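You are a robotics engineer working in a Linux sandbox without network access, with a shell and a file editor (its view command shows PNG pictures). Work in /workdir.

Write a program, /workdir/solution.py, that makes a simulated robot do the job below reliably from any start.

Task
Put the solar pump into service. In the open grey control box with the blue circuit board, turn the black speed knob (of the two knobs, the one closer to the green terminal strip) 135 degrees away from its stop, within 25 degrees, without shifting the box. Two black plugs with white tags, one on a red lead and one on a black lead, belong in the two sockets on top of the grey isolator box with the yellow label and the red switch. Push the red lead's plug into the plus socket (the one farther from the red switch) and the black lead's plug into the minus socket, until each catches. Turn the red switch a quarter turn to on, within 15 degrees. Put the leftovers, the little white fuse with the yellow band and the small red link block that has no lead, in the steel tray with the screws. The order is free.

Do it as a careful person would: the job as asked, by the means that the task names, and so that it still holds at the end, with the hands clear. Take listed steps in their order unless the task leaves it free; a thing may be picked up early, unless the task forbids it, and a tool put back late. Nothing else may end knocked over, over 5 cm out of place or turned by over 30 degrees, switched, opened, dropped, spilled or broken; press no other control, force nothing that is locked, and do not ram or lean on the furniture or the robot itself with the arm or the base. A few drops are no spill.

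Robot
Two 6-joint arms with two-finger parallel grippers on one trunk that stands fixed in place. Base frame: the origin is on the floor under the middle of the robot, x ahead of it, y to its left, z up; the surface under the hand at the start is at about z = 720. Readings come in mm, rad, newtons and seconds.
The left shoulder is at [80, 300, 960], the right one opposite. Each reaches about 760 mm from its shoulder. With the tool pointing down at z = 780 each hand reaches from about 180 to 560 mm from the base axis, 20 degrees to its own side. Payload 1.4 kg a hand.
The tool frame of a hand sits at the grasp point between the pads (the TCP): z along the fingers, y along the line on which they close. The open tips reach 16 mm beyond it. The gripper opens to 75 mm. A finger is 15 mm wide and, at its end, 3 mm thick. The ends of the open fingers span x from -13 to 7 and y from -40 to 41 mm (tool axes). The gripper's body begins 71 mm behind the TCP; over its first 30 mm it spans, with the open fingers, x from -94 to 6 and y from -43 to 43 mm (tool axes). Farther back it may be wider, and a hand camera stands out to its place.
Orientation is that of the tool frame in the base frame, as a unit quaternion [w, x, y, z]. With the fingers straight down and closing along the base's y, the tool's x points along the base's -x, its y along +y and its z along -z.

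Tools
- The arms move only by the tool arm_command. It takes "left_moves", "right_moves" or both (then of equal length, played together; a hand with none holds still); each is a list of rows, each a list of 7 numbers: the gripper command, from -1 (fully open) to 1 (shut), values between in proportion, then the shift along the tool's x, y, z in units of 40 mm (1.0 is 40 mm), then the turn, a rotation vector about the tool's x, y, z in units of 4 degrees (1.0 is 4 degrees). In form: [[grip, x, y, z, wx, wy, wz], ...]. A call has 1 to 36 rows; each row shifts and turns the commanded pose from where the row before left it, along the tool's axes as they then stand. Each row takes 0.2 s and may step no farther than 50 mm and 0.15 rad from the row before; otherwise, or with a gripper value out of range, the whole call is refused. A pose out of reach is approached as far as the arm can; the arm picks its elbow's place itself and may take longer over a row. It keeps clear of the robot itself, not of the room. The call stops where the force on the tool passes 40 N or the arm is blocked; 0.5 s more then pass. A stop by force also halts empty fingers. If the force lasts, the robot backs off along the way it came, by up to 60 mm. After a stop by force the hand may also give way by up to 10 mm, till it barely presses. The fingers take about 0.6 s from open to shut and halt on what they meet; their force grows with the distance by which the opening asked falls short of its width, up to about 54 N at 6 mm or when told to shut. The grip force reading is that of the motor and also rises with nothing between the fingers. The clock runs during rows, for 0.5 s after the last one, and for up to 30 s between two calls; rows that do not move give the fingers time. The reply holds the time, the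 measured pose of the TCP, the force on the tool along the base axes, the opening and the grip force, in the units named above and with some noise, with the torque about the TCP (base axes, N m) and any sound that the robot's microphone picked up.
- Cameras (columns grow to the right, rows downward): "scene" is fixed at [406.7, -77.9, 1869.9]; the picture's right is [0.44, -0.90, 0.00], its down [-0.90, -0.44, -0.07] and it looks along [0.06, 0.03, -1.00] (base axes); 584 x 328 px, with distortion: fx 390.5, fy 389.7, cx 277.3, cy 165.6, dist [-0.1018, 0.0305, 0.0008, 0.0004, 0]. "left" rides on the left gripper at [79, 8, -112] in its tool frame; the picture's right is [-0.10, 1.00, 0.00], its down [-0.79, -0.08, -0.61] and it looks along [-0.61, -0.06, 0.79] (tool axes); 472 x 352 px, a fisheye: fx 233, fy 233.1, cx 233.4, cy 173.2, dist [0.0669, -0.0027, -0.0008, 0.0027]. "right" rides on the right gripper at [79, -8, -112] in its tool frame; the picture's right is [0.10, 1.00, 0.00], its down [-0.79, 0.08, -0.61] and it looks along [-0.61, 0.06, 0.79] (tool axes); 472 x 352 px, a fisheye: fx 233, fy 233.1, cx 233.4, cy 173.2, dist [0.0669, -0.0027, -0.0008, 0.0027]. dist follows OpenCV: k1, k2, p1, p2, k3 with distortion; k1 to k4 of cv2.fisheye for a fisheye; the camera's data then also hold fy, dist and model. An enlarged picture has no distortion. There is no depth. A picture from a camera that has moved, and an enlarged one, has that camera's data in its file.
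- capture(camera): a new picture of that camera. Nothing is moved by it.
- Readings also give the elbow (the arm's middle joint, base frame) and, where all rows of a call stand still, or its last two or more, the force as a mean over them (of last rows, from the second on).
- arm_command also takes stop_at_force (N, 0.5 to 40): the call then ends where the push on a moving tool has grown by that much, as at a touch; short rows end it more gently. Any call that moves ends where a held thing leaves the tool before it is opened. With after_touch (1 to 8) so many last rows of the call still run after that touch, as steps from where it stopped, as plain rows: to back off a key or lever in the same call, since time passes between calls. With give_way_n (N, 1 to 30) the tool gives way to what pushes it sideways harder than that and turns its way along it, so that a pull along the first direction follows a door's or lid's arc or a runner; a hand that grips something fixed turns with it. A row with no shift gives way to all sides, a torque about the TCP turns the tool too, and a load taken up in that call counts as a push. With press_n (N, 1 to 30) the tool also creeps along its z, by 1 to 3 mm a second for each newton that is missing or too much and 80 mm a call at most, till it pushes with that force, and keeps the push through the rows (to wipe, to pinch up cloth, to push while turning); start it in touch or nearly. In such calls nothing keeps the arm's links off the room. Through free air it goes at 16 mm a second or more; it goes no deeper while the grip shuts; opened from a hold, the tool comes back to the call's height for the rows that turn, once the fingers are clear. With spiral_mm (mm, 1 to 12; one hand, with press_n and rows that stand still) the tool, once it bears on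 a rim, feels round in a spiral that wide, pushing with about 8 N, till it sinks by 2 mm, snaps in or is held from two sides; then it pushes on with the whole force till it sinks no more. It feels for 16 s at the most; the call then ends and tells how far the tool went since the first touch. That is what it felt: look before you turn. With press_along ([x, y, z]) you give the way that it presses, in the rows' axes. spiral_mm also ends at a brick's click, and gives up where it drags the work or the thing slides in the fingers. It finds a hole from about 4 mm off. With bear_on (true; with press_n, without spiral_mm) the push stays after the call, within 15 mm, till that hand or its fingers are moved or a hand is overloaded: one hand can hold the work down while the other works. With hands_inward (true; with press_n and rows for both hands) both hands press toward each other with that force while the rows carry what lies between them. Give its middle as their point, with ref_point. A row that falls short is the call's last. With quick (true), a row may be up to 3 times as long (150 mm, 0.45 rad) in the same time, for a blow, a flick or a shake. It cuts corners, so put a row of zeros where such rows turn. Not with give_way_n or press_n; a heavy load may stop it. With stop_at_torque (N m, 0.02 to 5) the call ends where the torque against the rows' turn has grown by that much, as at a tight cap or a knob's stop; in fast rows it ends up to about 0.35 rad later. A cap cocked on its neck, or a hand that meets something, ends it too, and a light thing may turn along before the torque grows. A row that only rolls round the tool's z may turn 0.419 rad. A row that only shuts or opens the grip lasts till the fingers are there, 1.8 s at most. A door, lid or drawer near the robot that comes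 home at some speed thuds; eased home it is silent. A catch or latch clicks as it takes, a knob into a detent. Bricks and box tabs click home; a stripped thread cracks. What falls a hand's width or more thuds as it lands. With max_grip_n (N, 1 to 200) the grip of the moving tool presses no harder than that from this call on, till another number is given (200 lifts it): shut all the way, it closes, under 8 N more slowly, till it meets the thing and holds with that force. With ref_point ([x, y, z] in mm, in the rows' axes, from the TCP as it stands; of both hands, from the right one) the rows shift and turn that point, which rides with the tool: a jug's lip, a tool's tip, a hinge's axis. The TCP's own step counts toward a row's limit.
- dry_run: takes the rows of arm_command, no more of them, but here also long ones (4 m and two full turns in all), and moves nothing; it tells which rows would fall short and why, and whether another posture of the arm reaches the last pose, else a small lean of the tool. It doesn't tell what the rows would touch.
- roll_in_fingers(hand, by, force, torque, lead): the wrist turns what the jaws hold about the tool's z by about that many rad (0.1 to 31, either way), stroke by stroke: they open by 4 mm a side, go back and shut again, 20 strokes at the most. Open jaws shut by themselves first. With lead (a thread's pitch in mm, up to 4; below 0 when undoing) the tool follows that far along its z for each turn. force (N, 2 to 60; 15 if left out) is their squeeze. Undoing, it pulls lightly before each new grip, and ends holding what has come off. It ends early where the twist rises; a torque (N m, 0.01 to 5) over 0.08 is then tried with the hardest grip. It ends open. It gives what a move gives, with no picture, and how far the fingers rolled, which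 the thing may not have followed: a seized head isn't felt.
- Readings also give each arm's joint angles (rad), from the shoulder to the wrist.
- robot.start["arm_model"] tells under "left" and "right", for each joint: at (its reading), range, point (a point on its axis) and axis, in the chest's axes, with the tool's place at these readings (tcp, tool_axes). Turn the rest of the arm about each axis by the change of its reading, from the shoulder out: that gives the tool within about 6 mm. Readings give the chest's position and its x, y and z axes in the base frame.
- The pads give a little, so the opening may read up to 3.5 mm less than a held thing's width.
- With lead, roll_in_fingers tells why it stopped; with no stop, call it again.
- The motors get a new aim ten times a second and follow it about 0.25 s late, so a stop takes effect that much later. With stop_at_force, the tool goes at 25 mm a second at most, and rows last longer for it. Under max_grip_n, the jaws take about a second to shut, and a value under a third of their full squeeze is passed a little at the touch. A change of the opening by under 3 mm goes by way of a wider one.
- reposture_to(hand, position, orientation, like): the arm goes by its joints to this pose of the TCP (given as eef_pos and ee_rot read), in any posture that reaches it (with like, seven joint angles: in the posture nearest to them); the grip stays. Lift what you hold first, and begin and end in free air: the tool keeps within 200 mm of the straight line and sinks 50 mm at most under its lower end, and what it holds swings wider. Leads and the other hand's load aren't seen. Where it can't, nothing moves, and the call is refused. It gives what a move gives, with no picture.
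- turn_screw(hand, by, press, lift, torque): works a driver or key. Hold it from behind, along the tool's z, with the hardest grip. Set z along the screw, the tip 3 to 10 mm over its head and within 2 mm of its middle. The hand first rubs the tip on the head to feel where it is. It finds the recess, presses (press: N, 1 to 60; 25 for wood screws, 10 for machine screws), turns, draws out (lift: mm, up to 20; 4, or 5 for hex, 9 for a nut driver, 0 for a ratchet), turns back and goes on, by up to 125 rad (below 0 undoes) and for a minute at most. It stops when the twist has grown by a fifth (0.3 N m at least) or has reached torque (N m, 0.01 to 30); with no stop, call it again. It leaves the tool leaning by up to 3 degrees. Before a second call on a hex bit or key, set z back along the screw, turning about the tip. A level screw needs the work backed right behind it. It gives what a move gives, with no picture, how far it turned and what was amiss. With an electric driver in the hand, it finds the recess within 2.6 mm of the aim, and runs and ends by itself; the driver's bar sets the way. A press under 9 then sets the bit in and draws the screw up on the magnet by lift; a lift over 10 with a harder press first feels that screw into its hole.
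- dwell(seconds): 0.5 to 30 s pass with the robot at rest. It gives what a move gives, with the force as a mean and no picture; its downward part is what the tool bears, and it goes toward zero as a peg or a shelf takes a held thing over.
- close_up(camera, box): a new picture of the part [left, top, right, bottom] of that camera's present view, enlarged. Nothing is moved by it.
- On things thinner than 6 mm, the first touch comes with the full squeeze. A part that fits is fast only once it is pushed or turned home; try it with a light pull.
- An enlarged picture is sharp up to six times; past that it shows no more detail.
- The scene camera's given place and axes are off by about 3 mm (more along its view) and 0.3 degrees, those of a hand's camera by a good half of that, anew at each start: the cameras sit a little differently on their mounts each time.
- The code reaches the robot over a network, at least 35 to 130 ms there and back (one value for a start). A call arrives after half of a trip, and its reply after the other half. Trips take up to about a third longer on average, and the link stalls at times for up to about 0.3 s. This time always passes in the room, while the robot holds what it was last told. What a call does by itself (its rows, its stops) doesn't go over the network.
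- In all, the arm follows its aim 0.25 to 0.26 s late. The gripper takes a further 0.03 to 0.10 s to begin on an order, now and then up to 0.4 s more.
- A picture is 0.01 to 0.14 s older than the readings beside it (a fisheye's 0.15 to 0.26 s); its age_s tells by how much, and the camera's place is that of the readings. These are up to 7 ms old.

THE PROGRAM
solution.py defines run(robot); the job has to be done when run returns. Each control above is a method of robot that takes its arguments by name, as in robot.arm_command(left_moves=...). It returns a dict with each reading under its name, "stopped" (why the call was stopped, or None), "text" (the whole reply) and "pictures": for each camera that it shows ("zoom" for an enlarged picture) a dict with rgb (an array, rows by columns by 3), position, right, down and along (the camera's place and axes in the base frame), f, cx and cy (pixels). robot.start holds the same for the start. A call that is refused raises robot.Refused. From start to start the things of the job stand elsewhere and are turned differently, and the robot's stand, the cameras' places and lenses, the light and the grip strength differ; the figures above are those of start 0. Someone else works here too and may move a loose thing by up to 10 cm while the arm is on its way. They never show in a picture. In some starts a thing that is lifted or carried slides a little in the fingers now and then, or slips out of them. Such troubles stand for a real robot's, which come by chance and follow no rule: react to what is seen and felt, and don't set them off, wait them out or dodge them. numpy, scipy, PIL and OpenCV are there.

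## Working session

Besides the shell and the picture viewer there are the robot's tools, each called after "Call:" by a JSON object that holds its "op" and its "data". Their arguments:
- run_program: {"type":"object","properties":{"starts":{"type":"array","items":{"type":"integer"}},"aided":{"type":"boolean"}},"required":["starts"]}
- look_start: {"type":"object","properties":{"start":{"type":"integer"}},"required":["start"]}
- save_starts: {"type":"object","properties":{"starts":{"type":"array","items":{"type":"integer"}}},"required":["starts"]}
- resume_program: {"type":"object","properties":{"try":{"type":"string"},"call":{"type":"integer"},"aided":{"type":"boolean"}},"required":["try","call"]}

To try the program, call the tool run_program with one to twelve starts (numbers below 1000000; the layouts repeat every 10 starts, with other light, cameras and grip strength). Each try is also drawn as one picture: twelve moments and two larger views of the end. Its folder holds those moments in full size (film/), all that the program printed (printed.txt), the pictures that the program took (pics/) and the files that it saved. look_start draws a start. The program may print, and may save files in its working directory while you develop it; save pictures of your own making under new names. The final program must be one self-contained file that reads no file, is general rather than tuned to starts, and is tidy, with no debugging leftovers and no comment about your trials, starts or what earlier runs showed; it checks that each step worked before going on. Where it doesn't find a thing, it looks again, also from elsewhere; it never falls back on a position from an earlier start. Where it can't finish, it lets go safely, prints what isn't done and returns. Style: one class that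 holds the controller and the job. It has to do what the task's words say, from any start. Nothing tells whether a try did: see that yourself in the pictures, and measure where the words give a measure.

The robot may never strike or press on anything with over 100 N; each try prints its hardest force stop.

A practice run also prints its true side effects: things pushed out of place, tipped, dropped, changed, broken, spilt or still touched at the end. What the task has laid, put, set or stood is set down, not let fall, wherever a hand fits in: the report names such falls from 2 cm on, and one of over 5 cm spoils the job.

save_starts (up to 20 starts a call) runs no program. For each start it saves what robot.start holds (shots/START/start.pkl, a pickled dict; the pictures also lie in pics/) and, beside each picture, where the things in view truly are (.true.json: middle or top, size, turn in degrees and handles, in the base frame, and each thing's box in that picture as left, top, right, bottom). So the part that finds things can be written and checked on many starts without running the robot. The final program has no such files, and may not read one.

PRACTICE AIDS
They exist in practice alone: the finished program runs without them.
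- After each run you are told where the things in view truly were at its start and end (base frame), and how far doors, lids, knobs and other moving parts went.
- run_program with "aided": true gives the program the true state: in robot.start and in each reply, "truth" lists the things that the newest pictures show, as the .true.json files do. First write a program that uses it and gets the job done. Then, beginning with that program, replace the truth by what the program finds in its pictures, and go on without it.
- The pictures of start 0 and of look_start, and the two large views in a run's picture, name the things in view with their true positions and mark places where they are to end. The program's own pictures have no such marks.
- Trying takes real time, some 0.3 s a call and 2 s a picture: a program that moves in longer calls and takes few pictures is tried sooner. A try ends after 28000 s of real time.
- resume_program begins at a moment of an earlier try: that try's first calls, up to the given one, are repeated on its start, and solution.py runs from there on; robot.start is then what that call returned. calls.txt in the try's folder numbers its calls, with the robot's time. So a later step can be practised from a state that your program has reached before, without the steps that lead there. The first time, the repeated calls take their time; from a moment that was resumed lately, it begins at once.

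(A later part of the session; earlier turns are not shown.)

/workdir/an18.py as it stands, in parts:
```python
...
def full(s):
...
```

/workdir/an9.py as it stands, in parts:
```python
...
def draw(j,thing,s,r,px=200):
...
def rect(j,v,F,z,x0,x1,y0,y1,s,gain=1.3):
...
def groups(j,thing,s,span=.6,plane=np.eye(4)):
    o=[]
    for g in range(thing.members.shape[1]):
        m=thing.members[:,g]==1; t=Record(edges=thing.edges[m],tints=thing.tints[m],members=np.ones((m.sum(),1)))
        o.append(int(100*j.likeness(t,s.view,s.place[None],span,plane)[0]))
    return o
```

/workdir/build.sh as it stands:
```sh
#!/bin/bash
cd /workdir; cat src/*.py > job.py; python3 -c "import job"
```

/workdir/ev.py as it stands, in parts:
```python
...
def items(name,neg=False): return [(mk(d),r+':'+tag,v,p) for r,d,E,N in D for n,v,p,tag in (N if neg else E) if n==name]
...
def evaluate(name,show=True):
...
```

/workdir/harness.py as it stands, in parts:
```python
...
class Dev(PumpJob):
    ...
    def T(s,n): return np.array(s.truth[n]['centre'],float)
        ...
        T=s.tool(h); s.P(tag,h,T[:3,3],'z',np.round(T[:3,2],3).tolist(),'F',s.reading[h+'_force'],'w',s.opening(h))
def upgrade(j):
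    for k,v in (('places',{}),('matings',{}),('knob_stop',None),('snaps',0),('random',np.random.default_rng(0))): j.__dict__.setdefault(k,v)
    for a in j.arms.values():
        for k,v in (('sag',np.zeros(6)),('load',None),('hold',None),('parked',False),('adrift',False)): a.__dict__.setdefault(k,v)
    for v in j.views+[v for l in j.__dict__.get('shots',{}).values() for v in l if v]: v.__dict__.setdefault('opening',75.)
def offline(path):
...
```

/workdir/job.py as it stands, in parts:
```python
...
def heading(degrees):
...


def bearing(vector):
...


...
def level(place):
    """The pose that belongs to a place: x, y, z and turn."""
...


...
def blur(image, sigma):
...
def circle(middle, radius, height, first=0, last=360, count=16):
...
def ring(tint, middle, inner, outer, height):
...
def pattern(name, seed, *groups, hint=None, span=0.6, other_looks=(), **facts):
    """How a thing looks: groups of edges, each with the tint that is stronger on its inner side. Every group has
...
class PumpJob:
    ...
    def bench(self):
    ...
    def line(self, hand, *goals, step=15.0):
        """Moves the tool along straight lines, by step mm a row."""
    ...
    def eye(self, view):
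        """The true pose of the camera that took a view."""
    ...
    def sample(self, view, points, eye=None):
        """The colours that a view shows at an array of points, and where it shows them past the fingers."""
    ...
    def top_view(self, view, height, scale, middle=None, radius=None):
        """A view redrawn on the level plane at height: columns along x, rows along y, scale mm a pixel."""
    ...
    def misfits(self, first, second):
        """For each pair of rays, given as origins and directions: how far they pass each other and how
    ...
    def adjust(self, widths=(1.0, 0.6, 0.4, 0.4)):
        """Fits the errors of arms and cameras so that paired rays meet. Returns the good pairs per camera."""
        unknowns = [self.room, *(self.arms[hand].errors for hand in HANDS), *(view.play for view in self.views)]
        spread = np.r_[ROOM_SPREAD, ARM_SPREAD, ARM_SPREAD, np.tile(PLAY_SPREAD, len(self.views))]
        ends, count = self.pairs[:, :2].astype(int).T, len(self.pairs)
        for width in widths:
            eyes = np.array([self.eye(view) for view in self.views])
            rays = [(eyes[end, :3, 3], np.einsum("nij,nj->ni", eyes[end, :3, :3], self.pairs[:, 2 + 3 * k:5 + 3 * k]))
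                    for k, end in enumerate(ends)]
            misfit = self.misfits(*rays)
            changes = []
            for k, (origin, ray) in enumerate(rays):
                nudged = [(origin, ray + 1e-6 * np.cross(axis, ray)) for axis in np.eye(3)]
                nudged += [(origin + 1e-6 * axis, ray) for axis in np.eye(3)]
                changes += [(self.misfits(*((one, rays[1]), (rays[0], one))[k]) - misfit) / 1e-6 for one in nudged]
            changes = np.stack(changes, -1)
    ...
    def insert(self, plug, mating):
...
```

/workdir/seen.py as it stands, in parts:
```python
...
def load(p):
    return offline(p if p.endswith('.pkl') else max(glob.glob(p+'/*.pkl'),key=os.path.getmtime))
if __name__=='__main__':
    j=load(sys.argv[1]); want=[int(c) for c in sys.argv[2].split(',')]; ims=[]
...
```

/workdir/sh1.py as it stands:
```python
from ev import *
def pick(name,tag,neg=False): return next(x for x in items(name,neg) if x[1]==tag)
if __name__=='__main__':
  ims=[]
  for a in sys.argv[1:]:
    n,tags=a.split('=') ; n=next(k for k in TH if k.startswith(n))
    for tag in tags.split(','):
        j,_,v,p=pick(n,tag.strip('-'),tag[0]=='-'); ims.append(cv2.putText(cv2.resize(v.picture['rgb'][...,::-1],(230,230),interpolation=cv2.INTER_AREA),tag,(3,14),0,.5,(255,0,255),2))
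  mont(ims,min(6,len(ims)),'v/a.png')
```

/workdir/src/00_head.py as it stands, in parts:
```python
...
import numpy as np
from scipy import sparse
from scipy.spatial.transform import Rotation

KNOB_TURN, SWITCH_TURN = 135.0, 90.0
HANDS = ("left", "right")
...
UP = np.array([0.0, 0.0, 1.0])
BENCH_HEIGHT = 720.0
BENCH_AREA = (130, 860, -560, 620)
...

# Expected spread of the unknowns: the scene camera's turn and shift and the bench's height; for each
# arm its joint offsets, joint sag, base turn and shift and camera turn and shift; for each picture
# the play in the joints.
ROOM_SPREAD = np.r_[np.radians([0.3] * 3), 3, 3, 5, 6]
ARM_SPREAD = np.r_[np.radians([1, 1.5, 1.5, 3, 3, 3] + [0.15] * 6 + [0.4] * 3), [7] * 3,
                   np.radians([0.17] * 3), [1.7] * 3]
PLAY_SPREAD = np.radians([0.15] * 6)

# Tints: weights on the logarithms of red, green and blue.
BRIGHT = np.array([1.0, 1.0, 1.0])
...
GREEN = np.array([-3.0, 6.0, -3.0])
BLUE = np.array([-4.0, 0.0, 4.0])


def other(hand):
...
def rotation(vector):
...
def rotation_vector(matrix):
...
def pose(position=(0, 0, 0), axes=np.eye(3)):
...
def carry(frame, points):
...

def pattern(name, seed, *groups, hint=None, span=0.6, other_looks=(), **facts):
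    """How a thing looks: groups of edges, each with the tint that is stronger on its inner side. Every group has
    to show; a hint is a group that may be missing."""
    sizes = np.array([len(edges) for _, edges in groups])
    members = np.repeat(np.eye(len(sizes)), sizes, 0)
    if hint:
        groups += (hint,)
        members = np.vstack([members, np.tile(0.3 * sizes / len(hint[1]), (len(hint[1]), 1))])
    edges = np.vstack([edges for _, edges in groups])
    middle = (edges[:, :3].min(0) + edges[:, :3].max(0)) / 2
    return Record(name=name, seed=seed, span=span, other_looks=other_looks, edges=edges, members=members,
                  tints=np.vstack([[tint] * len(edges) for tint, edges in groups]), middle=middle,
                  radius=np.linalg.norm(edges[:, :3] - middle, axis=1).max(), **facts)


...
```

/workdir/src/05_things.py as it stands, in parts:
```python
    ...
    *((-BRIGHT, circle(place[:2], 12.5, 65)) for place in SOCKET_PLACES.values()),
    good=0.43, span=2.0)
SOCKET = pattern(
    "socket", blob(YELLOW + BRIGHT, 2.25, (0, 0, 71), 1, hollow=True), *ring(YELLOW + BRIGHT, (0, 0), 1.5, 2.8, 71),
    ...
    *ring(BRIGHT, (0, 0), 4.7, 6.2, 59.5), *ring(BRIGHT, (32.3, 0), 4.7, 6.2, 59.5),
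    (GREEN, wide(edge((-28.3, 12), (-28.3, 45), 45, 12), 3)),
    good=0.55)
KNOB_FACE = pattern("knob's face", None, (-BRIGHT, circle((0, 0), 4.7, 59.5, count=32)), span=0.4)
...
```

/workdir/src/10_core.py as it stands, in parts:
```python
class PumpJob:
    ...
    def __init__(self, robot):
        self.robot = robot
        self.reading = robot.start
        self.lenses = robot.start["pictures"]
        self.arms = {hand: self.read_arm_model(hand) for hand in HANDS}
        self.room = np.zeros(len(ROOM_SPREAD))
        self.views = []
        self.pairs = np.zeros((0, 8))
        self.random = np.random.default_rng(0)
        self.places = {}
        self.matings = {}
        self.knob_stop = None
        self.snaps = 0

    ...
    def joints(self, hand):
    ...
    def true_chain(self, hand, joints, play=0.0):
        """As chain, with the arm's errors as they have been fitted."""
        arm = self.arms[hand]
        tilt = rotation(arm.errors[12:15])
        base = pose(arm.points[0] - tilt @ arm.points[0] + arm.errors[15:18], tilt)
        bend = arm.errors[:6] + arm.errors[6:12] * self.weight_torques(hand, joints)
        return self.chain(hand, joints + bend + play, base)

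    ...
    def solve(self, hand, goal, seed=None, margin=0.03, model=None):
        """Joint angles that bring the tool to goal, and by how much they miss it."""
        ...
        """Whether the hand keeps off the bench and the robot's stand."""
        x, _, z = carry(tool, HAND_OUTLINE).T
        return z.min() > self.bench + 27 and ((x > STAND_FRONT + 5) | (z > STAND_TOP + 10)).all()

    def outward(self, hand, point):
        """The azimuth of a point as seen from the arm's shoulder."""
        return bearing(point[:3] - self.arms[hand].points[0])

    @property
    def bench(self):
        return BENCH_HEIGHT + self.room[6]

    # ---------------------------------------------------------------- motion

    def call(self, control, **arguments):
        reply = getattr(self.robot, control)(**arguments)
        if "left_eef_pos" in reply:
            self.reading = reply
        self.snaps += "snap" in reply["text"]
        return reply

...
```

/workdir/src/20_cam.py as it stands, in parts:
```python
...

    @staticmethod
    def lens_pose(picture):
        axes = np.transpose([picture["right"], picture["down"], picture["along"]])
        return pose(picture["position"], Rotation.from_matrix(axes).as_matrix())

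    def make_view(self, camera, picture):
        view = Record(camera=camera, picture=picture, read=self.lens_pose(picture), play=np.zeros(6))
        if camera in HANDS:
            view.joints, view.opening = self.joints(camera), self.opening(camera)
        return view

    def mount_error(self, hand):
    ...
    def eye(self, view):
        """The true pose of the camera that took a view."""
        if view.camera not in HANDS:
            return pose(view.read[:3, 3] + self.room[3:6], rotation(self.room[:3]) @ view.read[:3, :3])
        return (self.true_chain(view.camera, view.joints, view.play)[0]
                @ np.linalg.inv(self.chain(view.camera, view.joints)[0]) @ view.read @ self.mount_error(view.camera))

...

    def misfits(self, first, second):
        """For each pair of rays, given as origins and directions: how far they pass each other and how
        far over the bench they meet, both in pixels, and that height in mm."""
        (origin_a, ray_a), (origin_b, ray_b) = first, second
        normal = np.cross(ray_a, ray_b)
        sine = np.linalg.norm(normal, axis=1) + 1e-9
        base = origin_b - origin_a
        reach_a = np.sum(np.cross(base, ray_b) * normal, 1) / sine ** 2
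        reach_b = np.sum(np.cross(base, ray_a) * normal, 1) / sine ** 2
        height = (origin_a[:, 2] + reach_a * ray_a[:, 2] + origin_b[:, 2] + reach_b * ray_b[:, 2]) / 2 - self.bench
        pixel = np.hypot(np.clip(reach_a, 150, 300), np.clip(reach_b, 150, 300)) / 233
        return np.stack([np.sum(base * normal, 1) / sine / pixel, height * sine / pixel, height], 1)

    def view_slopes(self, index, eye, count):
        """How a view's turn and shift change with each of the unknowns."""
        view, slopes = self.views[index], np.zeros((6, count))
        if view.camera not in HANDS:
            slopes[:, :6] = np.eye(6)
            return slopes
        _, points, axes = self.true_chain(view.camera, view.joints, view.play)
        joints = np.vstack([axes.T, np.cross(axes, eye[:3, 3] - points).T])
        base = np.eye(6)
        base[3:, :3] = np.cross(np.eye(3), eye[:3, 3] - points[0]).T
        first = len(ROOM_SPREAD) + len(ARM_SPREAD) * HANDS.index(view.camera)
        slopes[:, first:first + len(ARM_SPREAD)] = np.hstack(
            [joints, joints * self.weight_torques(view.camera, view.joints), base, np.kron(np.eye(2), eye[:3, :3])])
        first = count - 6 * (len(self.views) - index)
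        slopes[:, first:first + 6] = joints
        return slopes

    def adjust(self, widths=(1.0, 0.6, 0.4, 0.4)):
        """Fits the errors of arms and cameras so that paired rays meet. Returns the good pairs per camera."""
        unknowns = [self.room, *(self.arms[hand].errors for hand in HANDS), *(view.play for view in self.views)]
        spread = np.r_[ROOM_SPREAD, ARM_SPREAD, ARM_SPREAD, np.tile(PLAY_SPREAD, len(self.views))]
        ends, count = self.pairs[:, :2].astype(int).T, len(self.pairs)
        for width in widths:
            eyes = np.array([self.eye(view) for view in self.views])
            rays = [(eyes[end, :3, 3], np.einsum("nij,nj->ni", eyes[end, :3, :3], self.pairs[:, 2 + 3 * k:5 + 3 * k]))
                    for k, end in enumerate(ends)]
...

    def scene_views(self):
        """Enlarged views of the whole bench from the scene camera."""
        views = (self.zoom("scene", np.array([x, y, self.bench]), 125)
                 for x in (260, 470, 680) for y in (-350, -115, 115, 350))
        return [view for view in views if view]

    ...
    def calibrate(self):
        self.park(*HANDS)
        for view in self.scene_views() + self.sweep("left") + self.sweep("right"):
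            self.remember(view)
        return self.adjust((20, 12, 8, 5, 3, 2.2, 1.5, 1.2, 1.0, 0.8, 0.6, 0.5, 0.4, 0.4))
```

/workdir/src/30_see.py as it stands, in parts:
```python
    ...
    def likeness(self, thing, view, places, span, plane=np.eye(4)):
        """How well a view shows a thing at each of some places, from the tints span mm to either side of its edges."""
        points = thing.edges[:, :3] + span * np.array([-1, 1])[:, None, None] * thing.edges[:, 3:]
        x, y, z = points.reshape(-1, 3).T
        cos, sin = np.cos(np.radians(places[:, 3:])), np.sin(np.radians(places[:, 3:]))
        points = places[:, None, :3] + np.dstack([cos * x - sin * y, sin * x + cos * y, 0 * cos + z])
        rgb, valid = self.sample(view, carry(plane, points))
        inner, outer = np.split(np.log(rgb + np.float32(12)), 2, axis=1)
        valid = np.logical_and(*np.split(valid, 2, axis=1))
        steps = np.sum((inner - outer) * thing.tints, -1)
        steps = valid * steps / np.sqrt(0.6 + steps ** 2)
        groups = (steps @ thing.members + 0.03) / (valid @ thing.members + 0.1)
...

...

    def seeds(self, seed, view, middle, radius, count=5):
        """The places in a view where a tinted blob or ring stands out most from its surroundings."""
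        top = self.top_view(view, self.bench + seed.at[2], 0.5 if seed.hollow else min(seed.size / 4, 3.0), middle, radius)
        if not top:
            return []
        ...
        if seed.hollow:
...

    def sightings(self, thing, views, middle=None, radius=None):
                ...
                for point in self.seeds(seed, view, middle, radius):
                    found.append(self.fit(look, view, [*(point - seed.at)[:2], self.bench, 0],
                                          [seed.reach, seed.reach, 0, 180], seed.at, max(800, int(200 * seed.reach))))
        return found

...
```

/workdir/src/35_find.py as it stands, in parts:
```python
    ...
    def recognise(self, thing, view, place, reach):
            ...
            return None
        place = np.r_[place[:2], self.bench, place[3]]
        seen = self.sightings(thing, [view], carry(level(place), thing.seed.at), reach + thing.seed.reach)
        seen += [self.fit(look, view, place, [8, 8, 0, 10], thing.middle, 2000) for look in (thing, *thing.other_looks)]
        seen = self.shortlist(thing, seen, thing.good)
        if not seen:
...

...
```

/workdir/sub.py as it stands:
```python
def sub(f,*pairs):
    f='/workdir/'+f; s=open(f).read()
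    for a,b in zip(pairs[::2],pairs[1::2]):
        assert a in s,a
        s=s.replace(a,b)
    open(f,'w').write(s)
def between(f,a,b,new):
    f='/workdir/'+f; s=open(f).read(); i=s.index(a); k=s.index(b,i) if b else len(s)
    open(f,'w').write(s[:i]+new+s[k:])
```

View /workdir/v/a.png

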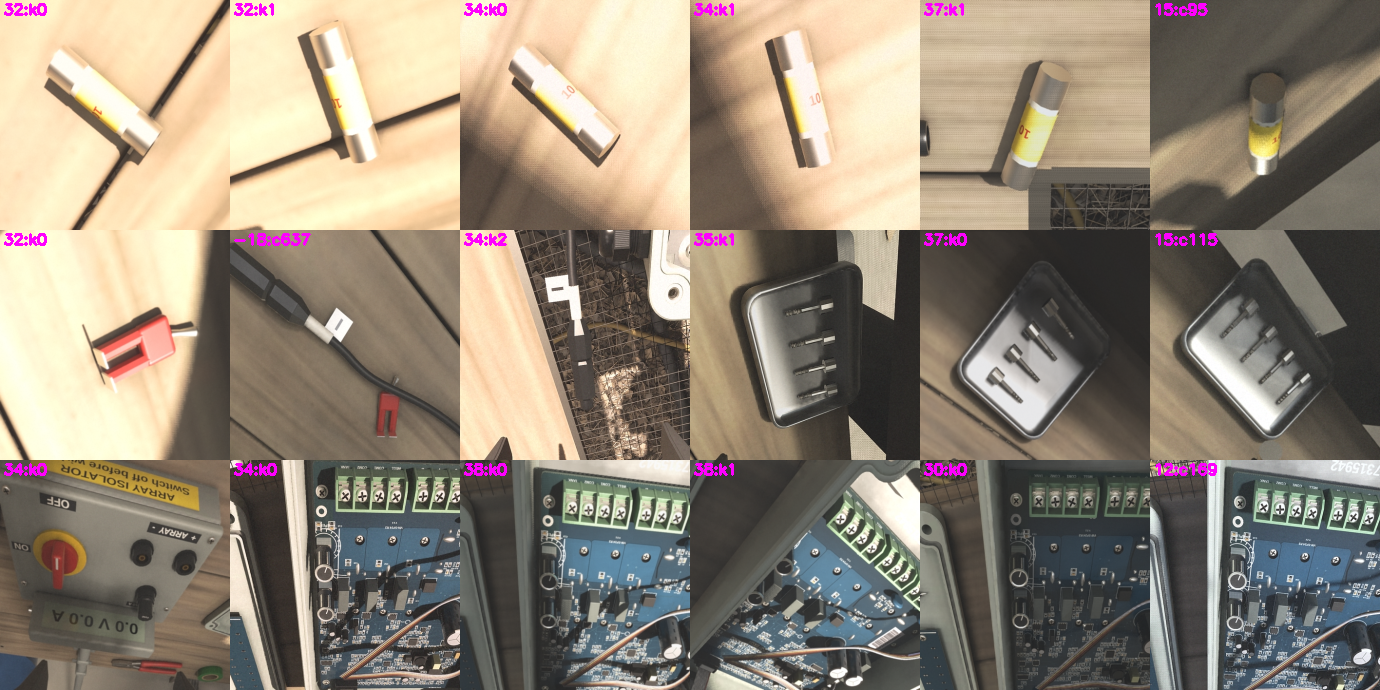

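```bash
cd /workdir && cat > t2.py <<'EOF'
from sh1 import *
R1=pattern("r",None,*ring(BRIGHT,(0,0),4.7,6.2,59.5))
ims=[]
for tag in ('34:k0','38:k0','38:k1','30:k0','16:c166','11:c170'):
    j,_,v,p=pick('knobs',tag)
    a=j.fit(R1,v,p,[14,14,0,0],count=20000); q=a.place.copy(); q[:3]+=32.3*heading(-11); b=j.fit(R1,v,q,[4,4,0,0],count=4000)
    d=b.place-a.place; s=Record(view=v,place=np.r_[a.place[:3],bearing(d)])
    print(tag,round(a.score,2),round(b.score,2),np.linalg.norm(d).round(1),s.place[3].round(1),groups(j,KNOBS,s),j.bench.round(1))
    ims.append(rect(j,v,level(s.place),59.5,-10,42,-10,10,0.12,1))
j,_,v,p=pick('link block','32:k0'); s=j.fit(LINK,v,p,[8,8,0,10],count=6000); print(s.score,groups(j,LINK,s,1),j.eye(v)[:3,3]-p[:3])
cv2.imwrite('v/a.png',np.hstack([np.vstack(ims[:3]),np.vstack(ims[3:]),cv2.resize(draw(j,LINK,s,30,300),(3*ims[0].shape[0],)*2)]))
EOF
python3 t2.py
```

```text
34:k0 0.94 0.93 30.5 -10.8 [94, 94, 30, -19, 63] 719.6
38:k0 0.87 0.75 30.1 -10.5 [85, 88, -16, -25, 52] 724.6
38:k1 0.38 0.24 32.0 -3.8 [29, 31, 10, 21, -5] 724.6
30:k0 0.94 0.92 30.9 -10.5 [93, 95, 35, -6, 65] 724.8
16:c166 0.94 0.93 30.9 -11.1 [93, 94, 6, -16, 60] 722.4
11:c170 0.93 0.92 32.1 -11.2 [93, 93, 91, 91, 80] 719.9
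0.720938838558749 [78, 76, 71, 86, 68] [ 64.2 -67.5 239.1]
```

View /workdir/v/a.png

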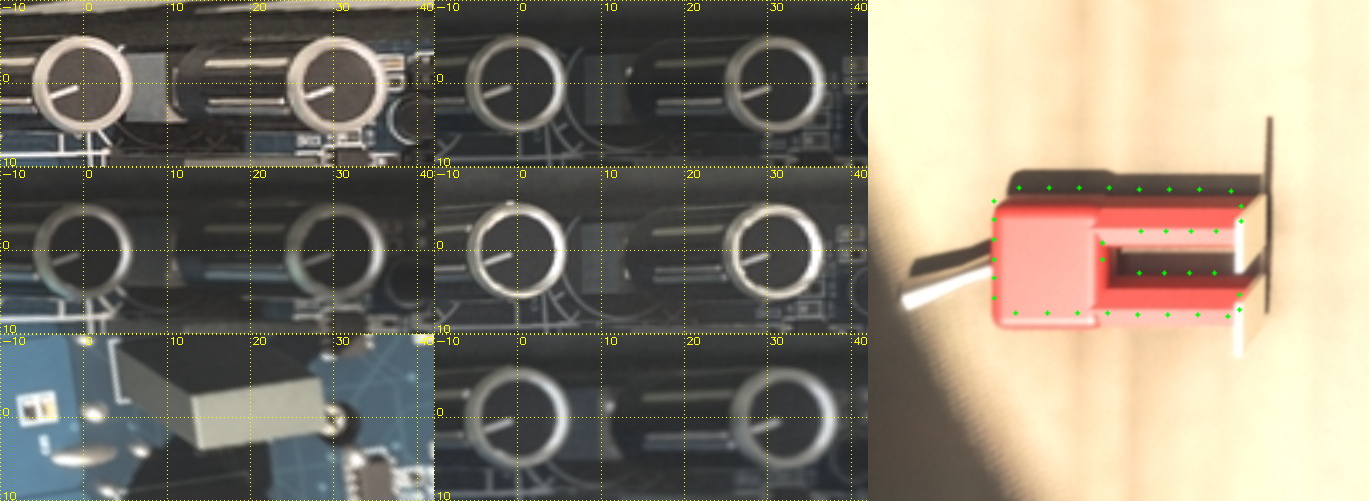

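```bash
cd /workdir && cat > /tmp/p4.py <<'EOF'
import sys; sys.path.insert(0,'/workdir')
from sub import *
sub('src/00_head.py',
'''BLUE = np.array([-4.0, 0.0, 4.0])
''','''BLUE = np.array([-4.0, 0.0, 4.0])
ANY = np.c_[np.zeros(3), BRIGHT, BLUE, GREEN / 2]
''',
'''# Tints: weights on the logarithms of red, green and blue.''','''# Tints: weights on the logarithms of red, green and blue. ANY stands for a change of colour in any one way.''',
'''def pattern(name, seed, *groups, hint=None, span=0.6, other_looks=(), **facts):
    """How a thing looks: groups of edges, each with the tint that is stronger on its inner side. Every group has
    to show; a hint is a group that may be missing."""''','''def pattern(name, seed, *groups, hint=None, span=0.6, depth=0.0, other_looks=(), **facts):
    """How a thing looks: groups of edges, each with the tint that is stronger on its inner side. Every group has
    to show; a hint is a group that may be missing. Its height is told from its size, within depth."""''',
'''    return Record(name=name, seed=seed, span=span, other_looks=other_looks, edges=edges, members=members,
                  tints=np.vstack([[tint] * len(edges) for tint, edges in groups]), middle=middle,
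                  radius=np.linalg.norm(edges[:, :3] - middle, axis=1).max(), **facts)
''','''    tints = np.vstack([[tint if tint is ANY else np.outer(tint, [1, 0, 0, 0])] * len(edges) for tint, edges in groups])
    return Record(name=name, seed=seed, span=span, depth=depth, other_looks=other_looks, edges=edges, members=members,
                  tints=np.float32(tints), middle=middle, radius=np.linalg.norm(edges[:, :3] - middle, axis=1).max(),
                  **facts)
''')
between('src/30_see.py','        steps = np.sum((inner - outer)','    def seeds','''        steps = (inner - outer).swapaxes(0, 1) @ thing.tints
        steps *= valid.T[..., None] / np.sqrt(0.6 + np.sum(steps ** 2, -1, keepdims=True))
        sums = np.tensordot(steps, thing.members, (0, 0))
        groups = (sums[:, 0] + np.linalg.norm(sums[:, 1:], axis=1) + 0.03) / (valid @ thing.members + 0.1)
        return groups.mean(1) - 0.7 * groups.std(1)

    def fit(self, thing, view, place, spread, pivot=(0, 0, 0), count=600, plane=np.eye(4)):
        """The sighting of a thing near a given place that a view bears out best."""
        best, spread, lever = np.array([place], float), np.array(spread, float), complex(*pivot[:2])
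        ray = carry(plane @ level(place), pivot) - self.eye(view)[:3, 3]
        finest = max(thing.span, 1.3 * np.linalg.norm(ray) / view.picture["f"])
        for step in range(9):
            parents = best[np.arange(count if step == 0 else 200) % len(best)]
            places = parents + spread * self.random.uniform(-1, 1, parents.shape)
            places[:len(best)] = best
            swing = lever * (np.exp(1j * np.radians(parents[:, 3])) - np.exp(1j * np.radians(places[:, 3])))
            places[:, :2] += np.c_[swing.real, swing.imag] + (places - parents)[:, 2:3] * ray[:2] / min(ray[2], -1)
            scores = self.likeness(thing, view, places, max(finest, min(0.6 * spread[0], 3.0)), plane)
            best, spread = places[np.argsort(-scores)[:max(1, 12 - 3 * step)]], np.minimum(0.6 * spread, [6, 6, 6, 9])
        return Record(place=best[0], score=scores.max(), view=view)

''')
sub('src/30_see.py',
'''        top = self.top_view(view, self.bench + seed.at[2], 0.5 if seed.hollow else min(seed.size / 4, 3.0), middle, radius)
''','''        height = self.bench + seed.at[2] if middle is None else middle[2]
        top = self.top_view(view, height, 0.5 if seed.hollow else min(seed.size / 4, 3.0), middle, radius)
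''',
'''                    found.append(self.fit(look, view, [*(point - seed.at)[:2], self.bench, 0],
                                          [seed.reach, seed.reach, 0, 180], seed.at, max(800, int(200 * seed.reach))))
''','''                    count = int(200 * max(4, seed.reach, look.depth) * (1 if middle is None else 3))
                    found.append(self.fit(look, view, [*(point - seed.at), 0],
                                          [seed.reach, seed.reach, look.depth, 180], seed.at, count))
''')
sub('src/35_find.py',
'''        place = np.r_[place[:2], self.bench, place[3]]
''','''        place = np.r_[place[:2], place[2] if thing.seed.at[2] > 50 else self.bench, place[3]]
''',
'''        seen += [self.fit(look, view, place, [8, 8, 0, 10], thing.middle, 2000) for look in (thing, *thing.other_looks)]
''','''        seen += [self.fit(look, view, place, [10, 10, look.depth, 10], thing.middle, 4000)
                 for look in (thing, *thing.other_looks)]
''')
sub('src/05_things.py','good=0.43, span=2.0)\nSOCKET','good=0.43, span=2.0, depth=14)\nSOCKET','''45, 12), 3)),
    good=0.55)''','''45, 12), 3)),
    good=0.55, depth=14)''')
sub('an9.py',"t=Record(edges=thing.edges[m],tints=thing.tints[m],","t=Record(edges=thing.edges[m],tints=thing.tints[m],")
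EOF
python3 /tmp/p4.py && ./build.sh && export OMP_NUM_THREADS=1 && cat > t3.py <<'EOF'
from ev import *
for n in ('knobs','isolator'):
    R,bad=evaluate(n); I=items(n)
    print(' dz',*[f"{t}:{s.place[2]-i[0].bench:.0f}/{100*s.score:.0f}" for (t,s,e),i in zip(R,I) if s])
evaluate('link block')
EOF
time python3 t3.py
```

```text
knobs 32 pct [52.0, 75.0, 83.0, 86.0] good 0.55 BAD 38:k1=0.52/4mm1d 1 NEG []
 dz 10:c146:2/90 11:c170:-2/88 12:c169:-5/87 13:c176:4/84 14:c176:2/88 15:c188:1/85 16:c166:-10/88 16:c169:-9/87 17:c763:1/86 18:c495:-3/87 19:c501:2/87 23:c172:2/90 30:k0:-9/89 30:k1:-7/87 31:k0:-6/89 31:k1:-6/77 32:k0:-4/86 32:k1:0/82 33:k0:8/83 33:k1:4/81 34:k0:-8/88 34:k1:-10/77 35:k0:-2/88 35:k1:-2/73 36:k0:-7/85 36:k1:-5/80 37:k0:-1/86 37:k1:-1/84 38:k0:-9/79 38:k1:-13/52 39:k0:1/89 39:k1:2/86
isolator 31 pct [54.0, 57.0, 62.0, 67.0] good 0.43 BAD 0 NEG []
 dz 10:c180:2/76 11:c223:1/66 12:c223:-5/75 13:c227:3/70 14:c211:0/60 15:c242:1/62 16:c418:-9/76 17:c797:2/76 18:c549:2/63 19:c551:-0/76 23:c207:4/72 30:k0:-10/78 30:k1:-13/68 31:k0:-2/67 31:k1:-3/62 32:k0:-1/74 32:k1:-4/61 33:k0:4/71 33:k1:6/58 34:k0:-9/66 34:k1:-8/54 35:k0:1/65 35:k1:-4/62 36:k0:-9/76 36:k1:-9/69 37:k0:-0/70 37:k1:0/59 38:k0:-7/66 38:k1:-5/55 39:k0:1/76 39:k1:-1/64
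link block 51 pct [38.0, 76.0, 86.0, 89.0] good 0.58 BAD 32:k0=0.38/6mm175d 1 NEG []
real	0m41.060s
user	1m9.182s
sys	0m9.553s
```

```bash
cd /workdir && cat > t4.py <<'EOF'
from seen import *
def points(j):
    ends=j.pairs[:,:2].astype(int).T; eyes=np.array([j.eye(v) for v in j.views])
    rays=[(eyes[e,:3,3],np.einsum("nij,nj->ni",eyes[e,:3,:3],j.pairs[:,2+3*k:5+3*k])) for k,e in enumerate(ends)]
    m=j.misfits(*rays); o,r=rays[1]; P=o+r*((m[:,2]+j.bench-o[:,2])/r[:,2])[:,None]
    ok=(np.abs(m[:,0])<0.5)&(np.linalg.norm(np.cross(rays[0][1],rays[1][1]),axis=1)>0.25)
    return P[ok],m[ok,2]
if __name__=='__main__':
  im=np.full((2*330,3*420,3),255,np.uint8)
  for k,s in enumerate((30,34,36,38,33,39)):
    j=load(f'runs/031_start{s}'); P,h=points(j); ox,oy=420*(k%3),330*(k//3)
    cv2.line(im,(ox,oy+230),(ox+410,oy+230),(200,200,200)); cv2.line(im,(ox,oy+230-60*3),(ox+410,oy+230-60*3),(200,200,200))
    for p,z in zip(P,h):
        if -32<z<75: cv2.circle(im,(ox+int((p[0]-130)*.55),oy+230-int(3*z)),1,(255,0,0) if p[1]>100 else (0,0,255) if p[1]<-100 else (0,150,0),-1)
    cv2.putText(im,f'{s} bench {j.bench:.1f}',(ox+5,oy+15),0,.5,(0,0,0))
    print(s,len(P),np.r_[np.degrees(j.room[:3]),j.room[3:]],*[np.r_[np.degrees(j.arms[h].errors[:15]),j.arms[h].errors[15:18]] for h in HANDS[1:]])
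  cv2.imwrite('v/a.png',im)
EOF
python3 t4.py
```

```text
30 471 [-0.1  0.4  0.1  0.8  0.6 -1.   4.8] [  0.1  -0.1  -0.   -3.5  -0.7  -2.2   0.    0.    0.1   0.1   0.    0.    0.    0.    0.  -11.1  -0.7  -3.3]
34 519 [ 0.2  0.3 -0.1  0.8  0.3 -0.9 -0.4] [ 0.   1.1 -0.1  0.8  0.2 -1.1  0.   0.   0.1  0.1  0.   0.  -0.2 -0.   0.   2.8  1.2  0.4]
36 479 [-0.2  0.4 -0.  -1.2 -0.  -1.5  3.2] [-0.3  1.1  0.1  1.1 -0.7 -2.8  0.   0.   0.1  0.1  0.   0.   0.  -0.3 -0.   3.9  0.3 -1. ]
38 650 [-0.4  0.1  0.1  1.8  0.4 -2.8  4.6] [  0.3  -0.7   0.2  -4.4   1.2  -0.9   0.    0.1   0.1   0.1   0.1   0.   -0.   -0.3   0.  -12.8  -1.2  -0.2]
33 504 [-0.  -0.1  0.3  1.9  0.3 -1.1  1.5] [  0.   -0.6  -0.3  -5.    0.   -1.2   0.    0.1   0.1   0.1   0.    0.   -0.4  -0.3   0.  -22.9  -1.8   2.7]
39 732 [ 0.3  0.3 -0.  -1.1  1.2 -0.5  0.5] [-0.6 -0.1 -0.1  3.  -0.8  5.5  0.   0.   0.1  0.1  0.1  0.   0.3 -0.3 -0.1  6.5 -5.  -1.1]
```

View /workdir/v/a.png

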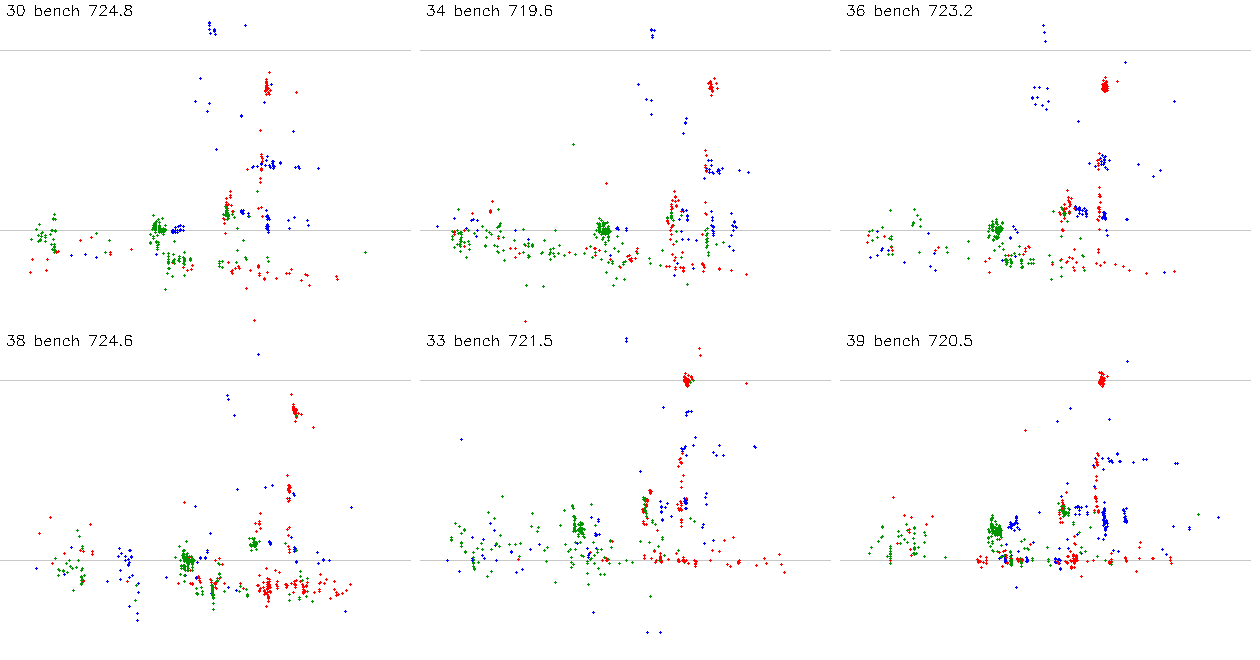

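```bash
cd /workdir && cat > t5.py <<'EOF'
from seen import *
from multiprocessing import Pool
CELLS=[(x,y) for x in (230,340,450,580) for y in (-200,0,130)]
def sweep(j):
    """height of the wood in some cells, from the agreement of all views"""
    out=[]; H=np.arange(-20,21,2.); V=[v for v in j.views if v.camera in HANDS]
    for c in CELLS:
        x,y=np.meshgrid(np.arange(-45,45,1.),np.arange(-55,55,1.)); sc=[]
        W=[v for v in V if np.linalg.norm(v.read[:3,3]-[*c,720])<430]
        for h in H:
            S=0;Q=0;N=0
            for v in W:
                rgb,ok=j.sample(v,np.dstack([x+c[0],y+c[1],0*x+j.bench+h])); g=np.log(rgb+np.float32(12)).mean(2)
                d=blur(g,0.8)-blur(g,4); d=ok*d/np.sqrt(blur(d*d,4)+1e-5); S=S+d;Q=Q+d*d;N=N+ok
            sc.append(((S*S-Q)/np.maximum(N*(N-1),1)).mean() if W else 0)
        sc=np.array(sc); k=int(np.clip(sc.argmax(),1,len(H)-2)); a,b,e=sc[k-1:k+2]
        out.append(H[k]+np.clip((a-e)/(a-2*b+e-1e-9),-2,2) if sc.max()>0.12 else np.nan)
    return np.array(out)
RUNS=sorted(glob.glob('runs/031_*')+glob.glob('runs/029_*')+glob.glob('runs/026_*'))
def cal(r):
    f=[p for p in glob.glob(r+'/c[78][0-9].pkl')+glob.glob(r+'/data.pkl')][0]; return offline(f)
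def redo(j):
    j.room[:]=0
    for a in j.arms.values(): a.errors[:]=0
    for v in j.views: v.play[:]=0
    return j.adjust()
def one(a):
    r,again=a; j=cal(r)
    if again: redo(j)
    return r[-2:],j.bench,sweep(j)
if __name__=='__main__':
    with Pool(2) as P: R=P.map(one,[(r,len(sys.argv)>1) for r in RUNS])
    for r,b,s in R: print(r,f'{b:.0f}',' '.join('  .' if np.isnan(x) else f'{x:3.0f}' for x in s))
    A=np.array([s for _,_,s in R]); print('median',np.nanmedian(A),'p50/p90 abs',np.nanpercentile(np.abs(A),[50,90]))
EOF
time OMP_NUM_THREADS=1 python3 t5.py
```

```text
11 720   7   2   2  -0   1   0  -0   1  -0  -0   0   1
12 722  -0  -1  -1  -1  -2  -3  -2  -4  -5  -1  -4   9
13 719   1   2   2  -0   1   1  -1  -0  -0   1   3  15
14 720  16   1   0   0   0  -0   0   0  -0   0  -0   3
15 720   6   1   0  -1  -0  -1  -1  -1  -2  -0  -1  -1
16 722  -7  -5  -6  -8  -7  -7 -10 -10   .  -9  -9   5
17 721   5   1  -1  -1   0  -1   0   0  -1   2   5  14
18 722  10   4   3   1   3   2   0   1  -0   0   1  -0
19 722   2  -1  -3  -1  -1  -3  -0  -1  -2   1  -0  15
23 720   0   1   1  -1   1   1  -1   0   0   0   1  16
30 725  -7  -7  -8  -9  -8  -9 -11 -10 -11  -9  -9   5
31 720   5  -2  -2  -1  -3  -4  -2  -4  -5  -2  -4  -4
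32 720   4  -0  -6   1  -1  -5   1  -1  -5   2   0  11
33 721   4   2   1   1   2   0   0   0   1   0   2  17
34 720  11  -4  -4  -7  -6  -6  -9  -8  -8 -11 -10 -11
35 720   2   2   2   2   2   1   1   1  -0   0  -0  17
36 723  -7  -6  -6  -7  -8  -7 -10 -10   . -10  -9   7
37 721   4  -0  -0  -1  -1  -1  -1  -2  -2   1  -0  14
38 725  -2  -5  -4  -7  -7  -7  -9  -8  -9  -9 -11 -10
39 721   3   2   2   1   1   1   0   0   1   3   1  15
median -0.22526582652621707 p50/p90 abs [1.7 9.6]
real	1m13.584s
user	2m0.431s
sys	0m16.052s
```

```bash
cd /workdir && cat > /tmp/p5.py <<'EOF'
import sys,re,glob; sys.path.insert(0,'/workdir')
from sub import *
sub('src/10_core.py','''    @property
    def bench(self):
        return BENCH_HEIGHT + self.room[6]

''','','''        self.views = []
''','''        self.levelling = np.eye(4)
        self.views = []
''','base = pose(arm.points[0] - tilt','base = self.levelling @ pose(arm.points[0] - tilt')
sub('src/00_head.py','BENCH_HEIGHT = 720.0','BENCH = 720.0','3, 3, 5, 6]','3, 3, 5]',
'''# Expected spread of the unknowns: the scene camera's turn and shift and the bench's height; for each
# arm its joint offsets, joint sag, base turn and shift and camera turn and shift; for each picture
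# the play in the joints.''','''# Expected spread of the unknowns: the scene camera's turn and shift; for each arm its joint offsets, joint sag,
# base turn and shift and camera turn and shift; for each picture the play in the joints.''')
sub('src/20_cam.py','return pose(view.read[:3, 3] + self.room[3:6], rotation(self.room[:3]) @ view.read[:3, :3])',
'return self.levelling @ pose(view.read[:3, 3] + self.room[3:], rotation(self.room[:3]) @ view.read[:3, :3])')
between('src/20_cam.py','    def misfits(','    def view_slopes','''    @staticmethod
    def misfits(first, second):
        """By how many pixels the rays of each pair, given as origins and directions, pass each other."""
        (origin_a, ray_a), (origin_b, ray_b) = first, second
        normal = np.cross(ray_a, ray_b)
        sine = np.linalg.norm(normal, axis=1) + 1e-9
        base = origin_b - origin_a
        reaches = [np.clip(np.sum(np.cross(base, ray) * normal, 1) / sine ** 2, 150, 300) for ray in (ray_a, ray_b)]
        return np.sum(base * normal, 1) / sine / (np.hypot(*reaches) / 233)

''')
between('src/20_cam.py','    def adjust(','    def scene_views','''    def adjust(self):
        """Fits the errors of arms and cameras so that paired rays meet, heeding ever fewer of the stray pairs."""
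        unknowns = [self.room, *(self.arms[hand].errors for hand in HANDS), *(view.play for view in self.views)]
        spread = np.r_[ROOM_SPREAD, ARM_SPREAD, ARM_SPREAD, np.tile(PLAY_SPREAD, len(self.views))]
        ends, count = self.pairs[:, :2].astype(int).T, len(self.pairs)
        rows, columns = np.repeat(np.arange(count), 12), (6 * ends.T[:, :, None] + np.arange(6)).ravel()
        for width in (20, 12, 8, 5, 3, 2.2, 1.5, 1.2, 1.0, 0.8, 0.6, 0.5, 0.4, 0.4):
            eyes = np.array([self.eye(view) for view in self.views])
            rays = [(eyes[end, :3, 3], np.einsum("nij,nj->ni", eyes[end, :3, :3], self.pairs[:, 2 + 3 * k:5 + 3 * k]))
                    for k, end in enumerate(ends)]
            misfit, changes = self.misfits(*rays), []
            for k, (origin, ray) in enumerate(rays):
                nudged = [(origin, ray + 1e-6 * np.cross(axis, ray)) for axis in np.eye(3)]
                nudged += [(origin + 1e-6 * axis, ray) for axis in np.eye(3)]
                changes += [(self.misfits(*((one, rays[1]), (rays[0], one))[k]) - misfit) / 1e-6 for one in nudged]
            slopes = sparse.csr_matrix((np.transpose(changes).ravel(), (rows, columns)), (count, 6 * len(eyes)))
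            slopes = slopes @ np.vstack([self.view_slopes(i, eye, len(spread)) for i, eye in enumerate(eyes)])
            weighted = slopes.T * width ** 2 / (width ** 2 + misfit ** 2) ** 2
            steps = np.linalg.solve(np.diag(spread ** -2) + weighted @ slopes,
                                    np.concatenate(unknowns) / spread ** 2 + weighted @ misfit)
            for part, step in zip(unknowns, np.split(steps, np.cumsum([len(part) for part in unknowns]))):
                part -= step

    def agreement(self, points):
        """How well the hands' views agree on the grain at a grid of points."""
        grains, counts = [], 0
        for view in self.views:
            if view.camera in HANDS and np.linalg.norm(view.read[:3, 3] - points.mean((0, 1))) < 430:
                rgb, valid = self.sample(view, points)
                grey = np.log(rgb + np.float32(12)).mean(2)
                grain = blur(grey, 0.8) - blur(grey, 4)
                grains.append(valid * grain / np.sqrt(blur(grain ** 2, 4) + 1e-5))
                counts += valid
        products = np.sum(grains, 0) ** 2 - np.sum(np.square(grains), 0)
        return np.mean(products / np.maximum(counts * (counts - 1), 1))

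    def level_bench(self):
        """Finds the plane on which the views agree best and moves the model so that this is the level bench."""
        middle, heights = np.array([380.0, 0.0, BENCH]), np.arange(-24, 25, 2.0)
        cells = np.array([(x, y, 0) for x in range(-160, 161, 80) for y in range(-270, 271, 90)])
        patch = np.dstack([*np.mgrid[-40:40, -45:45], np.zeros((80, 90))])
        planes = np.mgrid[-0.02:0.02:41j, -0.02:0.02:41j, -16:16:65j].reshape(3, -1)
        support = sum(CubicSpline(heights, [self.agreement(middle + cell + patch + height * UP) for height in heights])(
            np.clip((cell + UP) @ planes, -24, 24)) for cell in cells)
        slope_x, slope_y, rise = planes[:, np.argmax(support)]
        self.levelling = pose(middle, rotation([-slope_y, slope_x, 0])) @ pose(-middle - rise * UP) @ self.levelling

''')
sub('src/20_cam.py','''        return self.adjust((20, 12, 8, 5, 3, 2.2, 1.5, 1.2, 1.0, 0.8, 0.6, 0.5, 0.4, 0.4))''','''        self.adjust()
        self.level_bench()''')
sub('src/00_head.py','from scipy import sparse\n','from scipy import sparse\nfrom scipy.interpolate import CubicSpline\n')
for f in glob.glob('/workdir/src/*.py'):
    s=open(f).read(); open(f,'w').write(s.replace('self.bench','BENCH'))
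sub('harness.py','def upgrade(j):\n','''PumpJob.bench=BENCH
def upgrade(j):
    if len(j.room)==7: j.levelling=pose(-j.room[6]*UP); j.room=j.room[:6]
''')
sub('t5.py',"    return j.adjust()","    j.levelling=np.eye(4); j.adjust(); t=time.time(); j.level_bench(); j.dt=time.time()-t",
"    return r[-2:],j.bench,sweep(j)","""    pickle.dump(({h:j.arms[h].errors for h in HANDS},j.room,j.levelling,[v.play for v in j.views]),open(r+'/recal.dat','wb'))
    return r[-2:]+str(np.degrees(rotation_vector(j.levelling[:3,:3]))[:2])+f' {j.dt:.0f}s',carry(j.levelling,[380,0,720])[2]-720,sweep(j)""")
EOF
python3 /tmp/p5.py && ./build.sh && time OMP_NUM_THREADS=1 python3 t5.py again
```

```text
11[ 0.  -0.6] 18s 2   6   1   0  -0   0  -0  -0   1  -0   0   0   2
12[-0.3 -0.7] 18s -2   0   0  -0   0   0  -0  -0  -0  -1   1   0  15
13[ 0.  -0.7] 18s 0  -1   1   0  -1   1   0  -1   0  -1   3   1  15
14[ 0.  -0.3] 19s 1   9   0  -0  -0   0  -1   0  -0  -1   0  -0   3
15[-0.1 -0.4] 19s 1   6   1   1  -1   1  -0  -0   0  -0   1   2   2
16[-0.1 -0.9] 18s 4  -1   0   0  -0   0   0  -1  -1   .   2   3  16
17[ 0.1 -0.3] 18s 0   4   1  -0  -1   0  -0  -0   0  -0   1   5  16
18[-0.1 -0.6] 17s -5   6   1   0  -1   1   1  -1   1  -0   0   2   1
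19[ 0.3 -0.1] 19s -2   3   2   0  -1   1  -0  -1   0  -0   0   1  16
23[-0.3 -0.5] 18s 1   1   1   0  -1   1  -0  -1  -0  -0   1   1  16
30[ 0.1 -0.3] 18s 0   1   2  -0  -0   1   0  -1   0  -1   2   3  17
31[ 0.1 -0.9] 19s 3   4  -0  -0  -0  -0  -0  -0  -0  -1   0   0   2
32[0.5 0.1] 20s 3   4   3   0   2   2  -0  -0   2  -0   0   2  15
33[ 0.2 -0.6] 20s -3   2   1  -1  -0   2  -0  -1   1   1  -0   4  18
34[ 0.1 -0.5] 20s 5  16   1   0   0   0  -0  -0   0   0   0   0   1
35[ 0.1 -0.5] 20s 0   0   0   0   0   0   0   0   0  -1  -0  -0  17
36[-0.1 -0.7] 20s 2  -0  -0  -0   1  -0   0  -1  -1   .   2   3  18
37[-0.2 -0.5] 21s -0   5   1   0  -1   0  -0  -0  -0  -1   2   1  15
38[ 0.1 -0.8] 21s 0   5   0   1  -1   0   0  -1   0  -0   1  -0   1
39[ 0.1 -0.6] 20s -1   1   0   0  -0   0  -0  -0  -1  -0   3   2  15
median 0.2105733267775054 p50/p90 abs [0.5 3.8]
real	4m41.554s
user	8m25.484s
sys	0m0.505s
```

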